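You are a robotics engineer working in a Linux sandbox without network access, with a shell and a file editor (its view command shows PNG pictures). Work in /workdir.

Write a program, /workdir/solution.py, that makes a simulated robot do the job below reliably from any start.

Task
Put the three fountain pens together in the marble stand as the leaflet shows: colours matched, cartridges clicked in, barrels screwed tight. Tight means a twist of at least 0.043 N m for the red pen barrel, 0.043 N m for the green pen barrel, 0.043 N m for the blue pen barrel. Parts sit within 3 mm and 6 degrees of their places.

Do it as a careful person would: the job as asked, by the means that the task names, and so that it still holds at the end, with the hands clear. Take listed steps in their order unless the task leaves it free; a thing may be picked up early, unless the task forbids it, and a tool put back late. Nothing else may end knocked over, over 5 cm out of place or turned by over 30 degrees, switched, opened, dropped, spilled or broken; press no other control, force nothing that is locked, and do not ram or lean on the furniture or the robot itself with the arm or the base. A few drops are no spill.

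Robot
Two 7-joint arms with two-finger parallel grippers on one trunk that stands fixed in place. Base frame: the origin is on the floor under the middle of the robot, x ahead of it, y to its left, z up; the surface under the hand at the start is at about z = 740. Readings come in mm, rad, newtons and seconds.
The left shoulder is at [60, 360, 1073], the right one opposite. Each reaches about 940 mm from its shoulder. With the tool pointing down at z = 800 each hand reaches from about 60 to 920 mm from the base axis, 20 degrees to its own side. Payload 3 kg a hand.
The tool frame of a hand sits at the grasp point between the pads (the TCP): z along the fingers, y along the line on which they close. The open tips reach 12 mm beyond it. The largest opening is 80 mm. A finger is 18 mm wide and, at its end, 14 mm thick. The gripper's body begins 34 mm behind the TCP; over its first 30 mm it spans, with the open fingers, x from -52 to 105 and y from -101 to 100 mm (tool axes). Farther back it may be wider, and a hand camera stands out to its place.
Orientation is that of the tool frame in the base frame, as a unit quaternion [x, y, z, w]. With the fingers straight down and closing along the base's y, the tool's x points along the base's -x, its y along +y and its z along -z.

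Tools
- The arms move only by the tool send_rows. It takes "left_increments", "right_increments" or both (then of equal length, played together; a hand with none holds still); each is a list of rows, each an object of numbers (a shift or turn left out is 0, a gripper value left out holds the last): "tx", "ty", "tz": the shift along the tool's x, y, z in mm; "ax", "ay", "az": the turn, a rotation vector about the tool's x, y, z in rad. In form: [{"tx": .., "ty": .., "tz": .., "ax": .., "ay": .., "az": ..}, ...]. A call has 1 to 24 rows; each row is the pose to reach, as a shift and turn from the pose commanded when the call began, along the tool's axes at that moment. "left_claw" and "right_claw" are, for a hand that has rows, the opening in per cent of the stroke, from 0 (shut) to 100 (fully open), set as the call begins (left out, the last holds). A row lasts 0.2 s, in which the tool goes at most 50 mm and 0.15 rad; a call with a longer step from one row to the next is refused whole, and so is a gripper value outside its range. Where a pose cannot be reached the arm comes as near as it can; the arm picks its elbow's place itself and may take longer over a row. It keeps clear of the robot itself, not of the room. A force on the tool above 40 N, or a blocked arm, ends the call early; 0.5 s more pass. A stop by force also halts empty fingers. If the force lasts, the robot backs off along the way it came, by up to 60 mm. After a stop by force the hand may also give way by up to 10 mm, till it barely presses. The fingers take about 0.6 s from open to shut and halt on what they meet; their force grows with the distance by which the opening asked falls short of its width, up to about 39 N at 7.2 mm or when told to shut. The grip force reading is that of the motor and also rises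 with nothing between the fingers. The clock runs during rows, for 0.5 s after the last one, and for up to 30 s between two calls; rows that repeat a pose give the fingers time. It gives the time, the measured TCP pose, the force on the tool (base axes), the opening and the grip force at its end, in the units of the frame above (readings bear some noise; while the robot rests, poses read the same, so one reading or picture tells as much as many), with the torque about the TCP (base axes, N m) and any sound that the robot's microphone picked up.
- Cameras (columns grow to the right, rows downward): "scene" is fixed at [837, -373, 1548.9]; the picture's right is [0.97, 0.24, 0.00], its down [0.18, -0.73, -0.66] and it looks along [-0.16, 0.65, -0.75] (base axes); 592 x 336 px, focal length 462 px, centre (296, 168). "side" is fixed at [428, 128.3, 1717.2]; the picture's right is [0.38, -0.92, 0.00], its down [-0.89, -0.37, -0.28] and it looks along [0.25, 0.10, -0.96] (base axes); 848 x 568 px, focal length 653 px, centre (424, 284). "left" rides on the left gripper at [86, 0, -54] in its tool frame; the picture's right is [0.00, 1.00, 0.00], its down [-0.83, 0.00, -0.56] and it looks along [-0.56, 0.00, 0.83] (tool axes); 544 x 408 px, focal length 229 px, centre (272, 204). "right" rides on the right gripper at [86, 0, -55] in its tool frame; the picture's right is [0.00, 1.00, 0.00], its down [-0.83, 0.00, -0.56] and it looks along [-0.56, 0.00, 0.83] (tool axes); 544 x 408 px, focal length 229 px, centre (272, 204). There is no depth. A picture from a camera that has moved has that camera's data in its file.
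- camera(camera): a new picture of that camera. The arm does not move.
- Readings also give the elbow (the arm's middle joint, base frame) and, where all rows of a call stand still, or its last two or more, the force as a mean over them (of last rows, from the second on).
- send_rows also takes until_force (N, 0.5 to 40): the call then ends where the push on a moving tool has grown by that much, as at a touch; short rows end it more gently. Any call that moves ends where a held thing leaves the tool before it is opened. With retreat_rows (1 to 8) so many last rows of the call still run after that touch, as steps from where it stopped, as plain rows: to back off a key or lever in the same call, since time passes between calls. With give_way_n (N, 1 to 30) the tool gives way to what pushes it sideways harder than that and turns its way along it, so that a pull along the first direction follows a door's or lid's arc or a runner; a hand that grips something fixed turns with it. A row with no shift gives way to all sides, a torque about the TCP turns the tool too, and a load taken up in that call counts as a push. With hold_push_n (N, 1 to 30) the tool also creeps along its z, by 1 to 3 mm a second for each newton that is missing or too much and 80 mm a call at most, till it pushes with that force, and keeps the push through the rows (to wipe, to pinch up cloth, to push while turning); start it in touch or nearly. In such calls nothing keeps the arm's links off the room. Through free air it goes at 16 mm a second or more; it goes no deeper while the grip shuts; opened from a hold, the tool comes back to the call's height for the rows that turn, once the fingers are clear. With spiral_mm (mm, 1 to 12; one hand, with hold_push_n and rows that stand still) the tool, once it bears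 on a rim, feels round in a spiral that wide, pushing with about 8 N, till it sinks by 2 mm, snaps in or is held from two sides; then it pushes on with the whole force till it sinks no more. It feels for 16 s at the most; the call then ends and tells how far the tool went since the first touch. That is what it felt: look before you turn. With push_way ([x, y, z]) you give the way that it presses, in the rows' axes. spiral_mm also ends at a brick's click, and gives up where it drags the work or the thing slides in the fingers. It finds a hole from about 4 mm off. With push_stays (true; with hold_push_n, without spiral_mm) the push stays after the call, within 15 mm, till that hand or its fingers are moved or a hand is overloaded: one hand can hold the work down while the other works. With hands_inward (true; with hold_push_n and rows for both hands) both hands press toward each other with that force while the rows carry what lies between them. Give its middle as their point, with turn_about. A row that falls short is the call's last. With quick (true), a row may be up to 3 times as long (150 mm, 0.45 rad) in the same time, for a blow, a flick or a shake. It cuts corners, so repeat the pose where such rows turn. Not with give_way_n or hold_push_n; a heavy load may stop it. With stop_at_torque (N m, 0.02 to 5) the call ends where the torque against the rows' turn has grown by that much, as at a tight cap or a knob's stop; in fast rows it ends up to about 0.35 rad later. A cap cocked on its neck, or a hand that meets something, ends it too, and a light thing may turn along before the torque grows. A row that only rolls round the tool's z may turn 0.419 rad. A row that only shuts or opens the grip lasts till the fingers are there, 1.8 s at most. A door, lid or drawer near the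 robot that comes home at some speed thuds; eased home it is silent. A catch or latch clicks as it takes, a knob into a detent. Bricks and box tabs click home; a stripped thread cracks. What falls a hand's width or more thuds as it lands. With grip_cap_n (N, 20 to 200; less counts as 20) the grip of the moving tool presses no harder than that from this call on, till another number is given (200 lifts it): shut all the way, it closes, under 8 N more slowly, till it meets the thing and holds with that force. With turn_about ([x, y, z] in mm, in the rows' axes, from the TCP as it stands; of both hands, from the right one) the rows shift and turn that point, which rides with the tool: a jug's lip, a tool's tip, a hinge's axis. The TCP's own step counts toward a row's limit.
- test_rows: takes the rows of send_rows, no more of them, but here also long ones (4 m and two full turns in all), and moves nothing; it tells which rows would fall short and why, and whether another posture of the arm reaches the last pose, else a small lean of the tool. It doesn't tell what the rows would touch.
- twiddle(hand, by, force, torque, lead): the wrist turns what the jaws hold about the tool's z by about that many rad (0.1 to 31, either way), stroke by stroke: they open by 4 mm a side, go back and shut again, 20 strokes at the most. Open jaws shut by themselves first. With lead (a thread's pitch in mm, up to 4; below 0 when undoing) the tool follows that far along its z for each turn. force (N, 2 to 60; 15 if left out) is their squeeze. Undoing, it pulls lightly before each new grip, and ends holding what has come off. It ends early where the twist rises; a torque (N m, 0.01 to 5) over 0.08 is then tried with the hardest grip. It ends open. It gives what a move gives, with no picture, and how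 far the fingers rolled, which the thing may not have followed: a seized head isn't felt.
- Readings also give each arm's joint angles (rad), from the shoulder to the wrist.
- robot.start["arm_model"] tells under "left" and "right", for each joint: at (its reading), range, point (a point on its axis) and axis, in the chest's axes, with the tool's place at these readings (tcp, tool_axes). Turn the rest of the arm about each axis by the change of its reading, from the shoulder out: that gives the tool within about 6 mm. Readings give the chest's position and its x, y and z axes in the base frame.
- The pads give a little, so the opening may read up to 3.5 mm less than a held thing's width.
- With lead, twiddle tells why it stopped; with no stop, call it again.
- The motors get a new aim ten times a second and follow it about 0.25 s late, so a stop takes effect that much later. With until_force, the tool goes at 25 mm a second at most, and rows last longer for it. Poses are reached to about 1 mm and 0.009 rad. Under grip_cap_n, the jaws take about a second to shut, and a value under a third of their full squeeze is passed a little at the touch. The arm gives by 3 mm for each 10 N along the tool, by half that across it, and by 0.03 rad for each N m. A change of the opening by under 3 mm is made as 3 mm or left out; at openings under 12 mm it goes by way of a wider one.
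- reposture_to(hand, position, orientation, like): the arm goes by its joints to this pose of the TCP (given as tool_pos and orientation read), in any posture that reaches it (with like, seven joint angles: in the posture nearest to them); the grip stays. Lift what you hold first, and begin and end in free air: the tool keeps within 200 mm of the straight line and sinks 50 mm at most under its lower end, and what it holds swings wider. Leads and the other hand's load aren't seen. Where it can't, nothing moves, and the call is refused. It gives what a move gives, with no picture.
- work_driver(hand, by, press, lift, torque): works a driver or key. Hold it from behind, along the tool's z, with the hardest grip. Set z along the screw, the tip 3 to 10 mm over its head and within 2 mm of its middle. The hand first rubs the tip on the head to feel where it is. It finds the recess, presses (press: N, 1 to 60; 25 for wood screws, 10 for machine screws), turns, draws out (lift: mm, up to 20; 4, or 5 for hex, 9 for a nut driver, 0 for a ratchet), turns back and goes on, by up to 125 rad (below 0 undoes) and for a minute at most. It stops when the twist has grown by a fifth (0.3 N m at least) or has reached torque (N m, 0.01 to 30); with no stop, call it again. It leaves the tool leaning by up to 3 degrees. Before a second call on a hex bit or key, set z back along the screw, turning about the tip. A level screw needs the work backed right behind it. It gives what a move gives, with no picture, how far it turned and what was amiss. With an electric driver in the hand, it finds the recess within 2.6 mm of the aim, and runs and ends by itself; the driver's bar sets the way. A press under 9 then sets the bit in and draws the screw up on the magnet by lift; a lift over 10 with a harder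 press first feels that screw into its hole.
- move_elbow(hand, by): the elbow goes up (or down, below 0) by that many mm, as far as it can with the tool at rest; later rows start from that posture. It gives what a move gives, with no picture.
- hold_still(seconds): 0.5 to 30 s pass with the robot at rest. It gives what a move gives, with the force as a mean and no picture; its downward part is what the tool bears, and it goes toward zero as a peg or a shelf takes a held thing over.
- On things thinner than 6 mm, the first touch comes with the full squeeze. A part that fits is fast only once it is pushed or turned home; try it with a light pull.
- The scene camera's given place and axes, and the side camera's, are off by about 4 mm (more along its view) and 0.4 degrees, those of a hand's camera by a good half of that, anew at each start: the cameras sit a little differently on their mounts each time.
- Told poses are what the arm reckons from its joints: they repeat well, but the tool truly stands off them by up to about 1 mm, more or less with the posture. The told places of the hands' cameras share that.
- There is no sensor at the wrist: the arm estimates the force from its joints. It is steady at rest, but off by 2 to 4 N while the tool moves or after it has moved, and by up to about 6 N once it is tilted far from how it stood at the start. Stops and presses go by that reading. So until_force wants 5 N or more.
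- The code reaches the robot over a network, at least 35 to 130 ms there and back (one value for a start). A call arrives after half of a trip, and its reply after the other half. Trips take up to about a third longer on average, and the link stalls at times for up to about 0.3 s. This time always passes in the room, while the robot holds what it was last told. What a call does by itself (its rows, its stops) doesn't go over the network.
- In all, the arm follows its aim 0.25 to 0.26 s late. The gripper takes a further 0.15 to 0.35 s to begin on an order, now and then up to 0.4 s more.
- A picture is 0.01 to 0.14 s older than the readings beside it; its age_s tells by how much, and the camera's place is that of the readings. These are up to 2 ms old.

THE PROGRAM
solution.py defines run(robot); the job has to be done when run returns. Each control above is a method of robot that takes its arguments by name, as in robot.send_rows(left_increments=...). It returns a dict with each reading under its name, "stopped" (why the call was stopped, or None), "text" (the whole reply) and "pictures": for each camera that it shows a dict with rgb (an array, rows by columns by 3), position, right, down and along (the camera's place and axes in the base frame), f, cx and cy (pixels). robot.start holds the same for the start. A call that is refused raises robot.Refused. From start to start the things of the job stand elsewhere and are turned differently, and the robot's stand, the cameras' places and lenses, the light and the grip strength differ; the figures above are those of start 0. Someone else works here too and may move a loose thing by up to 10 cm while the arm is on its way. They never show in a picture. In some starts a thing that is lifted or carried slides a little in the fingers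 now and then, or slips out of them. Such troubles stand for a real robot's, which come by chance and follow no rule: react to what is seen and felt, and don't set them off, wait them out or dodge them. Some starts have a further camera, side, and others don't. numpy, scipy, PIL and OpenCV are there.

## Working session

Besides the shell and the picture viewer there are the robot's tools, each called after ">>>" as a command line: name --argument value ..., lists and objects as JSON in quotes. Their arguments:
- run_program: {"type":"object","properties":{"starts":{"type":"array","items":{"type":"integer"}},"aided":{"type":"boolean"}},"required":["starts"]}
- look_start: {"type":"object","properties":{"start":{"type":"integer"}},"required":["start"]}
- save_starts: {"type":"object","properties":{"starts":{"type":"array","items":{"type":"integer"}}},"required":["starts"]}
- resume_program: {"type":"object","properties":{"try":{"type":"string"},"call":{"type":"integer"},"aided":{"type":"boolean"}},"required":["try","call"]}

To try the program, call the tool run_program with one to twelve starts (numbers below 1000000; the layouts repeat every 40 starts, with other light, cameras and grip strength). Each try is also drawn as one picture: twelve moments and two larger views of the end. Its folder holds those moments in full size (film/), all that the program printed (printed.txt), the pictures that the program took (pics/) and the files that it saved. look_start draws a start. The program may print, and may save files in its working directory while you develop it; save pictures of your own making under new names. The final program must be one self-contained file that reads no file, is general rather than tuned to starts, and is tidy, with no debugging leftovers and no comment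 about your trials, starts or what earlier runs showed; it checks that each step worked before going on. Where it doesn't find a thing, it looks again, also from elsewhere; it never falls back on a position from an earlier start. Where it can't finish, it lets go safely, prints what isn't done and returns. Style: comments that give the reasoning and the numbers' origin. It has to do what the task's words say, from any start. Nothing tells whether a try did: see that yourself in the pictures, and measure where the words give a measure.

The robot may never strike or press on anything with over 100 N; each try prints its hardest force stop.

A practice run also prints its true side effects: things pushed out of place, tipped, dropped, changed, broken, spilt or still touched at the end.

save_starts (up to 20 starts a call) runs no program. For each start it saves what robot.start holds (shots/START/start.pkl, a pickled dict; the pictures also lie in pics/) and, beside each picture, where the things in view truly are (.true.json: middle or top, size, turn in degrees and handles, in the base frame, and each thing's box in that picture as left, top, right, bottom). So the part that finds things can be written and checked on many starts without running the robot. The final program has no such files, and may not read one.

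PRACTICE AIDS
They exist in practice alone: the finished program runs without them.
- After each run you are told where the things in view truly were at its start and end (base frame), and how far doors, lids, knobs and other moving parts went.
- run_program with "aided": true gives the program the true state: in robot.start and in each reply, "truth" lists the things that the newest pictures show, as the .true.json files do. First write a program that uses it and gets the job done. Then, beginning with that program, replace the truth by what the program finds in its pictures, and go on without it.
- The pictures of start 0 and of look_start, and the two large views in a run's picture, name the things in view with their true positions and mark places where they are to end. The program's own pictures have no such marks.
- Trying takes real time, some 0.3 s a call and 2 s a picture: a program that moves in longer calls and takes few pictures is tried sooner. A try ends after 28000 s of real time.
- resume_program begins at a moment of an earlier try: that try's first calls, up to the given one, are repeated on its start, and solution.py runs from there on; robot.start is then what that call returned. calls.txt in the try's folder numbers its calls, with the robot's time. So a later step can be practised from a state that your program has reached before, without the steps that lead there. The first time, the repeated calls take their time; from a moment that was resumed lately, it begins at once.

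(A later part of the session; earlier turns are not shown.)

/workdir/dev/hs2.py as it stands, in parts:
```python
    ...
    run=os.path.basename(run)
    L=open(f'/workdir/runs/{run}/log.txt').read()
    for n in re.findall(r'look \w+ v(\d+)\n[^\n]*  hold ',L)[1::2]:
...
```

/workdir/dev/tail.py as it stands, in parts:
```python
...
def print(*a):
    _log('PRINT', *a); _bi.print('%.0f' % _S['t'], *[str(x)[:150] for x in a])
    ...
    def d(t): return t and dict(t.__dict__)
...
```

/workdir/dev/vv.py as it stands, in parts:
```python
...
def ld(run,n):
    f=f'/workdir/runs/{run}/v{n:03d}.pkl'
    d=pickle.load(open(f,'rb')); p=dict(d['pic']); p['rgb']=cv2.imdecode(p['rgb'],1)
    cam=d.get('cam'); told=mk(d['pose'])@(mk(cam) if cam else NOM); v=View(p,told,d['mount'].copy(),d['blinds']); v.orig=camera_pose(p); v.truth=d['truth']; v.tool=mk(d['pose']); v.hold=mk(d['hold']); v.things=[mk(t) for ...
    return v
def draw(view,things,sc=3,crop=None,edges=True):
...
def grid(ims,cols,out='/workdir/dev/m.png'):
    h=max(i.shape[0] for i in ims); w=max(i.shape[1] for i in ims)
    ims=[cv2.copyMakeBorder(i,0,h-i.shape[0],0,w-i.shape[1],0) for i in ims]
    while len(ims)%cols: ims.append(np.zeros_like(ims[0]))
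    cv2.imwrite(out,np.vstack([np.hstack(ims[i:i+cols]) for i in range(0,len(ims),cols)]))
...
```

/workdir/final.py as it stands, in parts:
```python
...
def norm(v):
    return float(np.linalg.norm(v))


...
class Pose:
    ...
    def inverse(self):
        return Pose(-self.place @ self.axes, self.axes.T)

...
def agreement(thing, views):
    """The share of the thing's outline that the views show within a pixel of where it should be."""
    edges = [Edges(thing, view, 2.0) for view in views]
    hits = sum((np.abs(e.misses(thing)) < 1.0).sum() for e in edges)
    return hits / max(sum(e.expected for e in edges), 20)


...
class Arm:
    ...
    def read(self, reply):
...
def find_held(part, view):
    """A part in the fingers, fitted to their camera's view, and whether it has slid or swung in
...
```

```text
truly, at the start (base frame, mm): marble pen stand middle [749.0, 268.0, 771.0], turned -73.0 degrees; red nib section middle [568.0, 249.0, 761.0], turned -93.0 degrees; green nib section middle [572.0, 349.0, 761.0], turned -93.0 degrees; blue nib section middle [570.0, 299.0, 761.0], turned -93.0 degrees; red ink cartridge middle [646.0, 60.0, 775.0], turned -178.0 degrees; red pen barrel middle [697.0, 11.0, 805.0], turned -178.0 degrees; green ink cartridge middle [647.0, 10.0, 775.0], turned -178.0 degrees; green pen barrel middle [695.0, 111.0, 805.0], turned -178.0 degrees; blue ink cartridge middle [645.0, 109.0, 775.0], turned -178.0 degrees; blue pen barrel middle [696.0, 61.0, 805.0], turned -178.0 degrees; shop door lever middle [389.0, 572.0, 1021.0], turned to -0.0 degrees (shut 0.0, open 40.0); pen rest middle [579.0, 299.0, 749.0], turned -93.0 degrees; dispenser cheek middle [670.0, -225.0, 766.0], turned -97.0 degrees; dispenser cheek middle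 [705.0, -165.0, 766.0], turned -83.0 degrees; spindle knob middle [670.0, -320.0, 756.0], turned -180.0 degrees; peg block middle [671.0, 60.0, 759.0], turned -88.0 degrees
truly, at the end (base frame, mm): marble pen stand middle [749.0, 268.0, 771.0], turned -73.0 degrees; red nib section middle [729.0, 333.0, 797.0], turned 33.0 degrees; green nib section middle [624.0, 74.0, 769.0], turned 131.0 degrees; blue nib section middle [739.0, 119.0, 748.0], turned -160.0 degrees; red ink cartridge middle [729.0, 333.0, 846.0], turned 66.0 degrees; red pen barrel middle [729.0, 333.0, 860.0], turned 126.0 degrees; green ink cartridge middle [647.0, 10.0, 775.0], turned -178.0 degrees; green pen barrel middle [695.0, 111.0, 805.0], turned -178.0 degrees; blue ink cartridge middle [645.0, 109.0, 775.0], turned -178.0 degrees; blue pen barrel middle [696.0, 61.0, 805.0], turned -178.0 degrees; shop door lever middle [389.0, 572.0, 1021.0], turned to -0.0 degrees (shut 0.0, open 40.0); pen rest middle [579.0, 297.0, 749.0], turned -93.0 degrees; dispenser cheek middle [670.0, -225.0, 766.0], turned -97.0 degrees; spindle knob middle [670.0, -320.0, 756.0], turned -180.0 degrees; tape spindle middle [670.0, -420.0, 809.0], turned -180.0 degrees; dispenser cheek middle [705.0, -165.0, 766.0], turned -83.0 degrees
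truly, parts that move: shop door lever turns from 0 (shut) to 40 (open) degrees: -0 at the start, -0 to -0 on the way, -0 at the end
85 the blue section did not show in the right hand
177 the right hand cannot reach [640. 322. 961.]
206 the blue section is not in its pen
219 no hand can bring the blue section to its socket
239 no hand can bring the blue section to its socket
260 no hand can bring the blue section to its socket
278 no hand can bring the blue section to its socket
296 no hand can bring the blue section to its socket
316 no hand can bring the blue section to its socket
336 no hand can bring the blue section to its socket
415 the green section did not show in the right hand
432 no hand can bring the green section to its socket
453 no hand can bring the green section to its socket
473 no hand can bring the green section to its socket
493 no hand can bring the green section to its socket
513 no hand can bring the green section to its socket
534 no hand can bring the green section to its socket
555 no hand can bring the green section to its socket
575 no hand can bring the green section to its socket
595 no hand can bring the green section to its socket
718 the right hand was stopped: stopped (left hand): the held thing left the tool; the commanded pose is now the measured one
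718 the red section has slipped out of the left hand
1022 not done: green section, blue section, green cartridge, blue cartridge, green barrel, blue barrel
end t=1022 calls=582 pics=116 real=1409 cpu=234

start 1003: the program ran to its end; ended at 930 s after 511 calls; force stops 0; side effects: none; picture: runs/034_start1003/film.png
truly, at the start (base frame, mm): marble pen stand middle [800.0, 273.0, 771.0], turned 71.0 degrees; red nib section middle [663.0, 353.0, 761.0], turned -97.0 degrees; green nib section middle [676.0, 452.0, 761.0], turned -97.0 degrees; blue nib section middle [669.0, 403.0, 761.0], turned -97.0 degrees; red ink cartridge middle [586.0, 182.0, 775.0], turned 169.0 degrees; red pen barrel middle [625.0, 123.0, 805.0], turned 169.0 degrees; green ink cartridge middle [576.0, 133.0, 775.0], turned 169.0 degrees; green pen barrel middle [645.0, 221.0, 805.0], turned 169.0 degrees; blue ink cartridge middle [596.0, 231.0, 775.0], turned 169.0 degrees; blue pen barrel middle [635.0, 172.0, 805.0], turned 169.0 degrees; shop door lever middle [389.0, 622.0, 1021.0], turned to -0.0 degrees (shut 0.0, open 40.0); dispenser cheek middle [670.0, -175.0, 766.0], turned -97.0 degrees; dispenser cheek middle [705.0, -115.0, 766.0], turned -83.0 degrees; peg block middle [610.0, 177.0, 759.0], turned -101.0 degrees; pen rest middle [678.0, 402.0, 749.0], turned -97.0 degrees; spindle knob middle [670.0, -270.0, 756.0], turned 180.0 degrees
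truly, at the end (base frame, mm): marble pen stand middle [800.0, 273.0, 771.0], turned 71.0 degrees; red nib section middle [778.0, 209.0, 797.0], turned 119.0 degrees; green nib section middle [800.0, 273.0, 797.0], turned -94.0 degrees; blue nib section middle [822.0, 338.0, 797.0], turned 150.0 degrees; red ink cartridge middle [778.0, 209.0, 846.0], turned 39.0 degrees; red pen barrel middle [778.0, 209.0, 860.0], turned 19.0 degrees; green ink cartridge middle [800.0, 273.0, 846.0], turned -3.0 degrees; green pen barrel middle [800.0, 273.0, 860.0], turned 5.0 degrees; blue ink cartridge middle [822.0, 338.0, 846.0], turned 104.0 degrees; blue pen barrel middle [822.0, 338.0, 860.0], turned 5.0 degrees; shop door lever middle [389.0, 622.0, 1021.0], turned to -0.0 degrees (shut 0.0, open 40.0); peg block middle [610.0, 177.0, 759.0], turned -101.0 degrees; tape spindle middle [670.0, -370.0, 809.0], turned 180.0 degrees; pen rest middle [678.0, 401.0, 749.0], turned -97.0 degrees; dispenser cheek middle [670.0, -175.0, 766.0], turned -97.0 degrees; spindle knob middle [670.0, -270.0, 756.0], turned 180.0 degrees
truly, parts that move: shop door lever turns from 0 (shut) to 40 (open) degrees: -0 at the start, -0 to -0 on the way, -0 at the end; shop door turns from 0 (shut) to 100 (open) degrees: 0 at the start, 0 to 0 on the way, 0 at the end
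196 the green section is not in its pen
930 all three pens are put together
end t=930 calls=511 pics=76 real=1340 cpu=83

start 1004: the program ran to its end; ended at 561 s after 351 calls; force stops 0; side effects: fp section red is still touched; picture: runs/034_start1004/film.png
truly, at the start (base frame, mm): marble pen stand middle [792.0, 423.0, 771.0], turned -81.0 degrees; red nib section middle [566.0, 329.0, 761.0], turned -102.0 degrees; green nib section middle [586.0, 427.0, 761.0], turned -102.0 degrees; blue nib section middle [576.0, 378.0, 761.0], turned -102.0 degrees; red ink cartridge middle [720.0, 218.0, 775.0], turned 146.0 degrees; red pen barrel middle [733.0, 149.0, 805.0], turned 146.0 degrees; green ink cartridge middle [692.0, 177.0, 775.0], turned 146.0 degrees; green pen barrel middle [789.0, 232.0, 805.0], turned 146.0 degrees; blue ink cartridge middle [748.0, 260.0, 775.0], turned 146.0 degrees; blue pen barrel middle [761.0, 190.0, 805.0], turned 146.0 degrees; shop door lever middle [389.0, 672.0, 1021.0], turned to -0.0 degrees (shut 0.0, open 40.0); pen rest middle [585.0, 376.0, 749.0], turned -102.0 degrees; teal tape roll middle [665.0, -520.0, 747.0], turned -180.0 degrees; orange tape roll middle [665.0, -445.0, 747.0], turned -180.0 degrees; tape spindle middle [670.0, -320.0, 809.0], turned -180.0 degrees; pink tape roll middle [740.0, -520.0, 747.0], turned -180.0 degrees
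truly, at the end (base frame, mm): marble pen stand middle [792.0, 423.0, 771.0], turned -81.0 degrees; red nib section middle [460.0, -299.0, 1082.0], turned -90.0 degrees; green nib section middle [792.0, 423.0, 797.0], turned 83.0 degrees; blue nib section middle [794.0, 357.0, 807.0], turned 79.0 degrees; red ink cartridge middle [720.0, 218.0, 775.0], turned 146.0 degrees; red pen barrel middle [733.0, 149.0, 805.0], turned 146.0 degrees; green ink cartridge middle [692.0, 177.0, 775.0], turned 146.0 degrees; green pen barrel middle [789.0, 232.0, 805.0], turned 146.0 degrees; blue ink cartridge middle [748.0, 260.0, 775.0], turned 146.0 degrees; blue pen barrel middle [761.0, 190.0, 805.0], turned 146.0 degrees; tape spindle middle [670.0, -320.0, 809.0], turned -180.0 degrees; pen rest middle [585.0, 375.0, 749.0], turned -102.0 degrees; shop door lever middle [389.0, 672.0, 1021.0], turned to -0.0 degrees (shut 0.0, open 40.0); spindle knob middle [670.0, -220.0, 756.0], turned -180.0 degrees; orange tape roll middle [665.0, -445.0, 747.0], turned -180.0 degrees; dispenser cheek middle [670.0, -125.0, 766.0], turned -97.0 degrees
truly, parts that move: shop door lever turns from 0 (shut) to 40 (open) degrees: -0 at the start, -0 to -0 on the way, -0 at the end
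90 the blue section did not show in the right hand
396 the red section did not show in the right hand
431 the red section is not where it was
502 the left hand shut to 0.0 mm, not on the red section
513 the right hand could not move: it found no way there; nothing moved
518 the right hand could not move: it found no way there; nothing moved
521 the right hand could not move: it found no way there; nothing moved
524 the right hand could not move: it found no way there; nothing moved
528 the right hand could not move: it found no way there; nothing moved
531 the right hand could not move: it found no way there; nothing moved
535 the right hand could not move: it found no way there; nothing moved
538 the right hand could not move: it found no way there; nothing moved
541 the right hand could not move: it found no way there; nothing moved
545 the right hand could not move: it found no way there; nothing moved
548 the right hand could not move: it found no way there; nothing moved
561 not done: red section, red cartridge, green cartridge, blue cartridge, red barrel, green barrel, blue barrel
end t=561 calls=351 pics=48 real=781 cpu=76

start 1005: the program ran to its end; ended at 923 s after 494 calls; force stops 0; side effects: none; picture: runs/034_start1005/film.png
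truly, at the start (base frame, mm): marble pen stand middle [749.0, 191.0, 771.0], turned 89.0 degrees; red nib section middle [637.0, 227.0, 761.0], turned -95.0 degrees; green nib section middle [646.0, 327.0, 761.0], turned -95.0 degrees; blue nib section middle [642.0, 277.0, 761.0], turned -95.0 degrees; red ink cartridge middle [601.0, 61.0, 775.0], turned 154.0 degrees; red pen barrel middle [624.0, -6.0, 805.0], turned 154.0 degrees; green ink cartridge middle [579.0, 16.0, 775.0], turned 154.0 degrees; green pen barrel middle [667.0, 84.0, 805.0], turned 154.0 degrees; blue ink cartridge middle [622.0, 106.0, 775.0], turned 154.0 degrees; blue pen barrel middle [645.0, 39.0, 805.0], turned 154.0 degrees; shop door lever middle [389.0, 572.0, 1021.0], turned to -0.0 degrees (shut 0.0, open 40.0); shop door middle [100.0, 572.0, 999.0], turned to 0.0 degrees (shut 0.0, open 100.0); pen rest middle [651.0, 276.0, 749.0], turned -95.0 degrees; peg block middle [623.0, 50.0, 759.0], turned -116.0 degrees
truly, at the end (base frame, mm): marble pen stand middle [749.0, 191.0, 771.0], turned 89.0 degrees; red nib section middle [747.0, 123.0, 797.0], turned 127.0 degrees; green nib section middle [749.0, 191.0, 797.0], turned 86.0 degrees; blue nib section middle [750.0, 259.0, 797.0], turned 18.0 degrees; red ink cartridge middle [747.0, 123.0, 846.0], turned 54.0 degrees; red pen barrel middle [747.0, 123.0, 860.0], turned 107.0 degrees; green ink cartridge middle [749.0, 191.0, 846.0], turned -6.0 degrees; green pen barrel middle [749.0, 191.0, 860.0], turned -13.0 degrees; blue ink cartridge middle [750.0, 259.0, 846.0], turned -31.0 degrees; blue pen barrel middle [750.0, 259.0, 860.0], turned 48.0 degrees; shop door lever middle [389.0, 572.0, 1021.0], turned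 to -0.0 degrees (shut 0.0, open 40.0); pen rest middle [651.0, 275.0, 749.0], turned -95.0 degrees; dispenser cheek middle [670.0, -225.0, 766.0], turned -97.0 degrees; spindle knob middle [670.0, -320.0, 756.0], turned -180.0 degrees; tape spindle middle [670.0, -420.0, 809.0], turned -180.0 degrees; dispenser cheek middle [705.0, -165.0, 766.0], turned -83.0 degrees
truly, parts that move: shop door lever turns from 0 (shut) to 40 (open) degrees: -0 at the start, -0 to -0 on the way, -0 at the end; shop door turns from 0 (shut) to 100 (open) degrees: 0 at the start, 0 to 0 on the way, 0 at the end
923 all three pens are put together
end t=923 calls=494 pics=73 real=1443 cpu=68

start 1006: the program ran to its end; ended at 1029 s after 517 calls; force stops 0; side effects: fp section red on the floor; picture: runs/034_start1006/film.png
truly, at the start (base frame, mm): marble pen stand middle [798.0, 94.0, 771.0], turned 69.0 degrees; red nib section middle [666.0, 249.0, 761.0], turned -89.0 degrees; green nib section middle [664.0, 349.0, 761.0], turned -89.0 degrees; blue nib section middle [665.0, 299.0, 761.0], turned -89.0 degrees; red ink cartridge middle [593.0, 78.0, 775.0], turned -150.0 degrees; red pen barrel middle [661.0, 60.0, 805.0], turned -150.0 degrees; green ink cartridge middle [618.0, 34.0, 775.0], turned -150.0 degrees; green pen barrel middle [610.0, 146.0, 805.0], turned -150.0 degrees; blue ink cartridge middle [567.0, 121.0, 775.0], turned -150.0 degrees; blue pen barrel middle [636.0, 103.0, 805.0], turned -150.0 degrees; shop door lever middle [389.0, 572.0, 1021.0], turned to -0.0 degrees (shut 0.0, open 40.0); pen rest middle [674.0, 299.0, 749.0], turned -89.0 degrees; dispenser cheek middle [670.0, -225.0, 766.0], turned -97.0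 degrees; dispenser cheek middle [705.0, -165.0, 766.0], turned -83.0 degrees; spindle knob middle [670.0, -320.0, 756.0], turned 180.0 degrees; peg block middle [614.0, 90.0, 759.0], turned -60.0 degrees
truly, at the end (base frame, mm): marble pen stand middle [798.0, 94.0, 771.0], turned 69.0 degrees; red nib section middle [202.0, -225.0, 8.0], turned 147.0 degrees; green nib section middle [797.0, 94.0, 797.0], turned 121.0 degrees; blue nib section middle [822.0, 157.0, 797.0], turned 152.0 degrees; red ink cartridge middle [592.0, 78.0, 775.0], turned -150.0 degrees; red pen barrel middle [661.0, 60.0, 805.0], turned -150.0 degrees; green ink cartridge middle [797.0, 94.0, 846.0], turned 45.0 degrees; green pen barrel middle [797.0, 94.0, 860.0], turned 73.0 degrees; blue ink cartridge middle [822.0, 157.0, 846.0], turned 65.0 degrees; blue pen barrel middle [822.0, 157.0, 860.0], turned -100.0 degrees; shop door lever middle [389.0, 572.0, 1021.0], turned to -0.0 degrees (shut 0.0, open 40.0); tape spindle middle [670.0, -420.0, 809.0], turned 180.0 degrees; spindle knob middle [670.0, -320.0, 756.0], turned 180.0 degrees; dispenser cheek middle [670.0, -225.0, 766.0], turned -97.0 degrees; pen rest middle [674.0, 299.0, 749.0], turned -89.0 degrees; peg block middle [614.0, 90.0, 759.0], turned -60.0 degrees
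truly, parts that move: shop door lever turns from 0 (shut) to 40 (open) degrees: -0 at the start, -0 to -0 on the way, -0 at the end
169 the red section did not show in the right hand
204 no hand can bring the red section to its socket
222 no hand can bring the red section to its socket
243 no hand can bring the red section to its socket
265 no hand can bring the red section to its socket
286 no hand can bring the red section to its socket
306 no hand can bring the red section to its socket
325 no hand can bring the red section to its socket
345 no hand can bring the red section to its socket
366 no hand can bring the red section to its socket
1029 not done: red section, red cartridge, red barrel
end t=1029 calls=517 pics=87 real=1474 cpu=148

start 1008: the program ran to its end; ended at 1246 s after 746 calls; force stops 0; side effects: none; picture: runs/034_start1008/film.png
truly, at the start (base frame, mm): marble pen stand middle [742.0, 5.0, 771.0], turned 101.0 degrees; red nib section middle [656.0, 278.0, 761.0], turned -96.0 degrees; green nib section middle [666.0, 377.0, 761.0], turned -96.0 degrees; blue nib section middle [661.0, 328.0, 761.0], turned -96.0 degrees; red ink cartridge middle [577.0, 120.0, 775.0], turned 170.0 degrees; red pen barrel middle [617.0, 62.0, 805.0], turned 170.0 degrees; green ink cartridge middle [568.0, 71.0, 775.0], turned 170.0 degrees; green pen barrel middle [635.0, 161.0, 805.0], turned 170.0 degrees; blue ink cartridge middle [585.0, 170.0, 775.0], turned 170.0 degrees; blue pen barrel middle [626.0, 112.0, 805.0], turned 170.0 degrees; shop door lever middle [389.0, 572.0, 1021.0], turned to -0.0 degrees (shut 0.0, open 40.0); dispenser cheek middle [705.0, -165.0, 766.0], turned -83.0 degrees; dispenser cheek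 middle [670.0, -225.0, 766.0], turned -97.0 degrees; pen rest middle [670.0, 327.0, 749.0], turned -96.0 degrees; tape rail middle [800.0, -200.0, 752.0], turned -95.0 degrees; spindle knob middle [670.0, -320.0, 756.0], turned 180.0 degrees
truly, at the end (base frame, mm): marble pen stand middle [742.0, 5.0, 771.0], turned 101.0 degrees; red nib section middle [657.0, -282.0, 748.0], turned 65.0 degrees; green nib section middle [666.0, 339.0, 756.0], turned -176.0 degrees; blue nib section middle [729.0, 72.0, 797.0], turned 164.0 degrees; red ink cartridge middle [577.0, 120.0, 775.0], turned 170.0 degrees; red pen barrel middle [617.0, 62.0, 805.0], turned 170.0 degrees; green ink cartridge middle [568.0, 71.0, 775.0], turned 170.0 degrees; green pen barrel middle [635.0, 161.0, 805.0], turned 170.0 degrees; blue ink cartridge middle [729.0, 72.0, 846.0], turned 116.0 degrees; blue pen barrel middle [729.0, 72.0, 860.0], turned 35.0 degrees; shop door lever middle [389.0, 572.0, 1021.0], turned to -0.0 degrees (shut 0.0, open 40.0); tape spindle middle [670.0, -420.0, 809.0], turned 180.0 degrees; spindle knob middle [670.0, -321.0, 756.0], turned -179.0 degrees; dispenser cheek middle [670.0, -225.0, 766.0], turned -97.0 degrees; pen rest middle [669.0, 327.0, 749.0], turned -95.0 degrees; peg block middle [601.0, 116.0, 759.0], turned -100.0 degrees
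truly, parts that move: shop door lever turns from 0 (shut) to 40 (open) degrees: -0 at the start, -0 to -0 on the way, -0 at the end
93 the red section did not show in the right hand
186 the right hand cannot reach [640. 294. 993.]
219 the right hand cannot reach [640. 290. 972.]
247 the right hand cannot reach [640. 292. 975.]
271 the right hand cannot reach [640. 301. 994.]
405 the red section does not go in
461 the left hand shut to 0.0 mm, not on the red section
511 the left hand shut to 0.0 mm, not on the red section
645 the green section is not where it was
705 the right hand shut to 0.0 mm, not on the green section
737 the left hand could not move: it found no way there; nothing moved
762 the left hand could not move: it found no way there; nothing moved
838 no hand can bring the green section to its socket
872 the green section is not where it was
908 the green section is not where it was
944 the green section is not where it was
979 the green section is not where it was
1012 the green section is not where it was
1246 not done: red section, green section, red cartridge, green cartridge, red barrel, green barrel
end t=1246 calls=746 pics=135 real=1601 cpu=210

start 1010: the program ran to its end; ended at 961 s after 514 calls; force stops 0; side effects: none; picture: runs/034_start1010/film.png
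truly, at the start (base frame, mm): marble pen stand middle [785.0, 136.0, 771.0], turned 51.0 degrees; red nib section middle [636.0, 374.0, 761.0], turned -95.0 degrees; green nib section middle [645.0, 473.0, 761.0], turned -95.0 degrees; blue nib section middle [640.0, 423.0, 761.0], turned -95.0 degrees; red ink cartridge middle [592.0, 82.0, 775.0], turned 172.0 degrees; red pen barrel middle [635.0, 26.0, 805.0], turned 172.0 degrees; green ink cartridge middle [585.0, 33.0, 775.0], turned 172.0 degrees; green pen barrel middle [648.0, 125.0, 805.0], turned 172.0 degrees; blue ink cartridge middle [598.0, 132.0, 775.0], turned 172.0 degrees; blue pen barrel middle [641.0, 76.0, 805.0], turned 172.0 degrees; shop door lever middle [389.0, 672.0, 1021.0], turned to -0.0 degrees (shut 0.0, open 40.0); peg block middle [617.0, 79.0, 759.0], turned -98.0 degrees; dispenser cheek middle [670.0, -125.0, 766.0], turned -97.0 degrees; dispenser cheek middle [705.0, -65.0, 766.0], turned -83.0 degrees; pen rest middle [649.0, 423.0, 749.0], turned -95.0 degrees; spindle knob middle [670.0, -220.0, 756.0], turned 180.0 degrees
truly, at the end (base frame, mm): marble pen stand middle [785.0, 136.0, 771.0], turned 51.0 degrees; red nib section middle [742.0, 83.0, 797.0], turned 55.0 degrees; green nib section middle [784.0, 136.0, 797.0], turned -157.0 degrees; blue nib section middle [827.0, 189.0, 797.0], turned 102.0 degrees; red ink cartridge middle [742.0, 83.0, 846.0], turned 37.0 degrees; red pen barrel middle [742.0, 83.0, 860.0], turned -57.0 degrees; green ink cartridge middle [784.0, 136.0, 846.0], turned 0.0 degrees; green pen barrel middle [784.0, 136.0, 860.0], turned 34.0 degrees; blue ink cartridge middle [827.0, 189.0, 846.0], turned 82.0 degrees; blue pen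 barrel middle [827.0, 189.0, 860.0], turned -12.0 degrees; shop door lever middle [389.0, 672.0, 1021.0], turned to -0.0 degrees (shut 0.0, open 40.0); tape spindle middle [670.0, -320.0, 809.0], turned 180.0 degrees; pen rest middle [649.0, 422.0, 749.0], turned -95.0 degrees; spindle knob middle [670.0, -220.0, 756.0], turned 180.0 degrees; dispenser cheek middle [670.0, -125.0, 766.0], turned -97.0 degrees; peg block middle [617.0, 79.0, 759.0], turned -98.0 degrees
truly, parts that move: shop door lever turns from 0 (shut) to 40 (open) degrees: -0 at the start, -0 to -0 on the way, -0 at the end
962 all three pens are put together
end t=962 calls=514 pics=73 real=1435 cpu=76

start 1011: the program ran to its end; ended at 1008 s after 537 calls; force stops 0; side effects: none; picture: runs/034_start1011/film.png
truly, at the start (base frame, mm): marble pen stand middle [790.0, 227.0, 771.0], turned 79.0 degrees; red nib section middle [609.0, 351.0, 761.0], turned -86.0 degrees; green nib section middle [601.0, 450.0, 761.0], turned -86.0 degrees; blue nib section middle [605.0, 401.0, 761.0], turned -86.0 degrees; red ink cartridge middle [674.0, 0.0, 775.0], turned -158.0 degrees; red pen barrel middle [739.0, -28.0, 805.0], turned -158.0 degrees; green ink cartridge middle [693.0, -47.0, 775.0], turned -158.0 degrees; green pen barrel middle [702.0, 65.0, 805.0], turned -158.0 degrees; blue ink cartridge middle [656.0, 46.0, 775.0], turned -158.0 degrees; blue pen barrel middle [721.0, 18.0, 805.0], turned -158.0 degrees; shop door lever middle [389.0, 622.0, 1021.0], turned to -0.0 degrees (shut 0.0, open 40.0); pen rest middle [614.0, 401.0, 749.0], turned -86.0 degrees; teal tape roll middle [665.0, -570.0, 747.0], turned -180.0 degrees; orange tape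 roll middle [665.0, -495.0, 747.0], turned -180.0 degrees; tape spindle middle [670.0, -370.0, 809.0], turned -180.0 degrees; pink tape roll middle [740.0, -570.0, 747.0], turned -180.0 degrees
truly, at the end (base frame, mm): marble pen stand middle [791.0, 227.0, 771.0], turned 80.0 degrees; red nib section middle [779.0, 160.0, 797.0], turned -43.0 degrees; green nib section middle [791.0, 227.0, 797.0], turned -20.0 degrees; blue nib section middle [803.0, 294.0, 797.0], turned 123.0 degrees; red ink cartridge middle [779.0, 160.0, 846.0], turned 15.0 degrees; red pen barrel middle [779.0, 160.0, 860.0], turned 94.0 degrees; green ink cartridge middle [791.0, 227.0, 846.0], turned 71.0 degrees; green pen barrel middle [791.0, 227.0, 860.0], turned 65.0 degrees; blue ink cartridge middle [803.0, 294.0, 846.0], turned 70.0 degrees; blue pen barrel middle [803.0, 294.0, 860.0], turned 110.0 degrees; shop door lever middle [389.0, 622.0, 1021.0], turned to -0.0 degrees (shut 0.0, open 40.0); tape spindle middle [670.0, -370.0, 809.0], turned -180.0 degrees; pen rest middle [614.0, 398.0, 749.0], turned -86.0 degrees; spindle knob middle [670.0, -270.0, 756.0], turned -180.0 degrees; dispenser cheek middle [670.0, -175.0, 766.0], turned -97.0 degrees; orange tape roll middle [665.0, -495.0, 747.0], turned -180.0 degrees
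truly, parts that move: shop door lever turns from 0 (shut) to 40 (open) degrees: -0 at the start, -0 to -0 on the way, -0 at the end
121 the red section is not where it was
1008 all three pens are put together
end t=1008 calls=537 pics=80 real=1495 cpu=78

start 1012: the program ran to its end; ended at 1532 s after 884 calls; force stops 0; side effects: none; picture: runs/034_start1012/film.png
truly, at the start (base frame, mm): marble pen stand middle [803.0, 175.0, 771.0], turned 108.0 degrees; red nib section middle [741.0, 348.0, 761.0], turned -61.0 degrees; green nib section middle [693.0, 436.0, 761.0], turned -61.0 degrees; blue nib section middle [717.0, 392.0, 761.0], turned -61.0 degrees; red ink cartridge middle [635.0, 91.0, 775.0], turned 171.0 degrees; red pen barrel middle [677.0, 34.0, 805.0], turned 171.0 degrees; green ink cartridge middle [628.0, 41.0, 775.0], turned 171.0 degrees; green pen barrel middle [692.0, 133.0, 805.0], turned 171.0 degrees; blue ink cartridge middle [642.0, 140.0, 775.0], turned 171.0 degrees; blue pen barrel middle [684.0, 84.0, 805.0], turned 171.0 degrees; shop door lever middle [389.0, 572.0, 1021.0], turned to -0.0 degrees (shut 0.0, open 40.0); pen rest middle [725.0, 397.0, 749.0], turned -61.0 degrees; peg block middle [660.0, 87.0, 759.0], turned -99.0 degrees; dispenser cheek middle [670.0, -225.0, 766.0], turned -97.0 degrees; dispenser cheek middle [705.0, -165.0, 766.0], turned -83.0 degrees
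truly, at the end (base frame, mm): marble pen stand middle [803.0, 175.0, 771.0], turned 107.0 degrees; red nib section middle [823.0, 110.0, 797.0], turned 122.0 degrees; green nib section middle [802.0, 175.0, 797.0], turned 166.0 degrees; blue nib section middle [782.0, 240.0, 797.0], turned 5.0 degrees; red ink cartridge middle [823.0, 110.0, 846.0], turned 54.0 degrees; red pen barrel middle [823.0, 110.0, 860.0], turned -11.0 degrees; green ink cartridge middle [802.0, 175.0, 846.0], turned 14.0 degrees; green pen barrel middle [802.0, 175.0, 860.0], turned -26.0 degrees; blue ink cartridge middle [782.0, 240.0, 846.0], turned 38.0 degrees; blue pen barrel middle [782.0, 240.0, 860.0], turned 41.0 degrees; shop door lever middle [389.0, 572.0, 1021.0], turned to -0.0 degrees (shut 0.0, open 40.0); dispenser cheek middle [670.0, -225.0, 766.0], turned -97.0 degrees; spindle knob middle [670.0, -320.0, 756.0], turned -180.0 degrees; tape spindle middle [670.0, -420.0, 809.0], turned -180.0 degrees; pen rest middle [725.0, 397.0, 749.0], turned -61.0 degrees; peg block middle [660.0, 87.0, 759.0], turned -99.0 degrees
truly, parts that move: shop door lever turns from 0 (shut) to 40 (open) degrees: -0 at the start, -0 to -0 on the way, -0 at the end
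73 the right hand cannot reach [655. 295. 984.]
197 the red section did not show in the right hand
417 the green section is not in its pen
500 the right hand cannot reach [648. 314. 984.]
546 the right hand cannot reach [680. 294. 985.]
568 the right hand cannot reach [680. 286. 992.]
620 the blue section does not go in
665 the blue section is not where it was
774 the right hand cannot reach [680. 298. 977.]
796 the right hand cannot reach [681. 289. 993.]
1532 all three pens are put together
end t=1532 calls=884 pics=147 real=1964 cpu=145
```

```bash
cd /workdir/dev; cat > hv.py <<'E'
from vv import *
import re,os
ims=[];rows=[]
for run in sorted(glob.glob('../runs/034*')):
    run=os.path.basename(run)
    L=open(f'/workdir/runs/{run}/log.txt').read()
    if 'PRINT' in L: L=L[:L.index('PRINT')]
    for m in re.finditer(r'hand_over (\w+) hand.*?look \w+ v(\d+)',L,re.S):
        v=ld(run,int(m[2])); h=v.tool@v.hold
        seen,slid=find_held(h,v); d=v.tool.inverse()@seen
        print(run[-4:],v.n,m[1][0],h.colour[0],'piv %.0f'%h.pivot,'a0 %.2f a %.2f'%(agreement(h,[v]),agreement(seen,[v])),'SLID' if slid else '',d.place-v.hold.place,'tilt %.0f'%np.degrees(norm(seen.axis-h.axis)))
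        if (slid or agreement(seen,[v])<.3) and len(ims)<10 or len(ims)<2: ims.append(draw(v,[h],4,(225,200,320,345)))
grid(ims,4)
E
python3 hv.py
```

```text
1000 9 l r piv 10 a0 0.59 a 0.87  [-0.37  0.11 -0.98] tilt 0
1000 10 r r piv -11 a0 0.25 a 0.25  [0.12 0.03 0.13] tilt 0
1001 9 l r piv 10 a0 0.45 a 0.82  [-0.25  0.08 -0.78] tilt 0
1001 10 r r piv -11 a0 0.00 a 0.30 SLID [13.75 -0.01 -3.27] tilt 17
1001 11 l r piv 30 a0 0.05 a 0.64 SLID [  5.12  -0.03 -18.41] tilt 10
1001 12 r r piv -11 a0 0.00 a 0.20  [-0.81  0.03 -0.92] tilt 0
1002 9 l b piv 10 a0 0.62 a 0.95  [-0.4   0.05 -0.64] tilt 0
1002 10 r b piv -11 a0 0.25 a 0.25  [-0.05 -0.   -0.07] tilt 0
1003 9 l b piv 10 a0 0.63 a 0.73  [ 0.29  0.04 -0.34] tilt 0
1003 10 r b piv -11 a0 0.40 a 0.40  [-0.15  0.04 -0.16] tilt 0
1003 16 l g piv 10 a0 0.48 a 0.70 SLID [ 4.73  0.01 -4.96] tilt 28
1003 17 r g piv -12 a0 0.05 a 0.30  [0.36 0.03 0.37] tilt 0
1004 9 l b piv 10 a0 0.43 a 0.81 SLID [ 7.84  0.19 -5.44] tilt 25
1004 10 r b piv -11 a0 0.15 a 0.20 SLID [-3.92  0.01  0.91] tilt 4
1005 9 l r piv 10 a0 0.48 a 0.88  [-0.48 -0.03 -0.39] tilt 0
1005 10 r r piv -11 a0 0.10 a 0.30  [-0.35 -0.04 -0.42] tilt 0
1005 16 l g piv 9 a0 0.51 a 0.56 SLID [ 1.55 -0.14 -2.03] tilt 8
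1005 17 r g piv -11 a0 0.40 a 0.40  [0.13 0.01 0.15] tilt 0
1005 24 l b piv 10 a0 0.68 a 0.95  [-0.57 -0.04 -0.14] tilt 0
1005 25 r b piv -12 a0 0.30 a 0.30  [ 0.04 -0.02  0.04] tilt 0
1006 9 l b piv 10 a0 0.63 a 0.93  [-0.26  0.02 -0.61] tilt 0
1006 10 r b piv -11 a0 0.30 a 0.30  [0.11 0.01 0.12] tilt 0
1006 16 l r piv 10 a0 0.74 a 0.86  [ 0.75 -0.04 -0.22] tilt 0
1006 17 r r piv -11 a0 0.20 a 0.25  [-0.3  -0.02 -0.32] tilt 0
1008 9 l r piv 10 a0 0.54 a 0.70  [ 0.09 -0.09 -0.58] tilt 0
1008 10 r r piv -11 a0 0.00 a 0.25  [-0.43 -0.05 -0.48] tilt 0
1010 9 l b piv 10 a0 0.79 a 0.87  [-0.15  0.07 -0.08] tilt 0
1010 10 r b piv -11 a0 0.30 a 0.30  [0.18 0.   0.2 ] tilt 0
1010 16 l g piv 9 a0 0.45 a 0.84 SLID [ 4.18  0.01 -2.75] tilt 20
1010 17 r g piv -11 a0 0.00 a 0.55 SLID [ 0.31 -0.09  2.29] tilt 11
1010 24 l r piv 10 a0 0.59 a 0.89  [-0.28  0.05 -0.94] tilt 0
1010 25 r r piv -11 a0 0.10 a 0.30  [ 0.67 -0.    0.74] tilt 0
1011 9 l b piv 10 a0 0.77 a 0.77  [-0.03  0.02 -0.16] tilt 0
1011 10 r b piv -11 a0 0.20 a 0.50  [-0.31  0.05 -0.34] tilt 0
1012 9 l r piv 10 a0 0.87 a 0.95  [ 0.19 -0.02 -0.28] tilt 0
1012 10 r r piv -11 a0 0.00 a 0.25  [-1.17 -0.03 -1.33] tilt 0
1056 9 l r piv 10 a0 0.64 a 0.91  [-0.15 -0.04 -0.43] tilt 0
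1056 10 r r piv -11 a0 0.00 a 0.30  [-1.21 -0.04 -1.32] tilt 0
1056 16 l g piv 10 a0 0.49 a 0.85 SLID [ 3.89 -0.02 -2.26] tilt 13
1056 17 r g piv -11 a0 0.55 a 0.55  [-0.09 -0.01 -0.08] tilt 0
```

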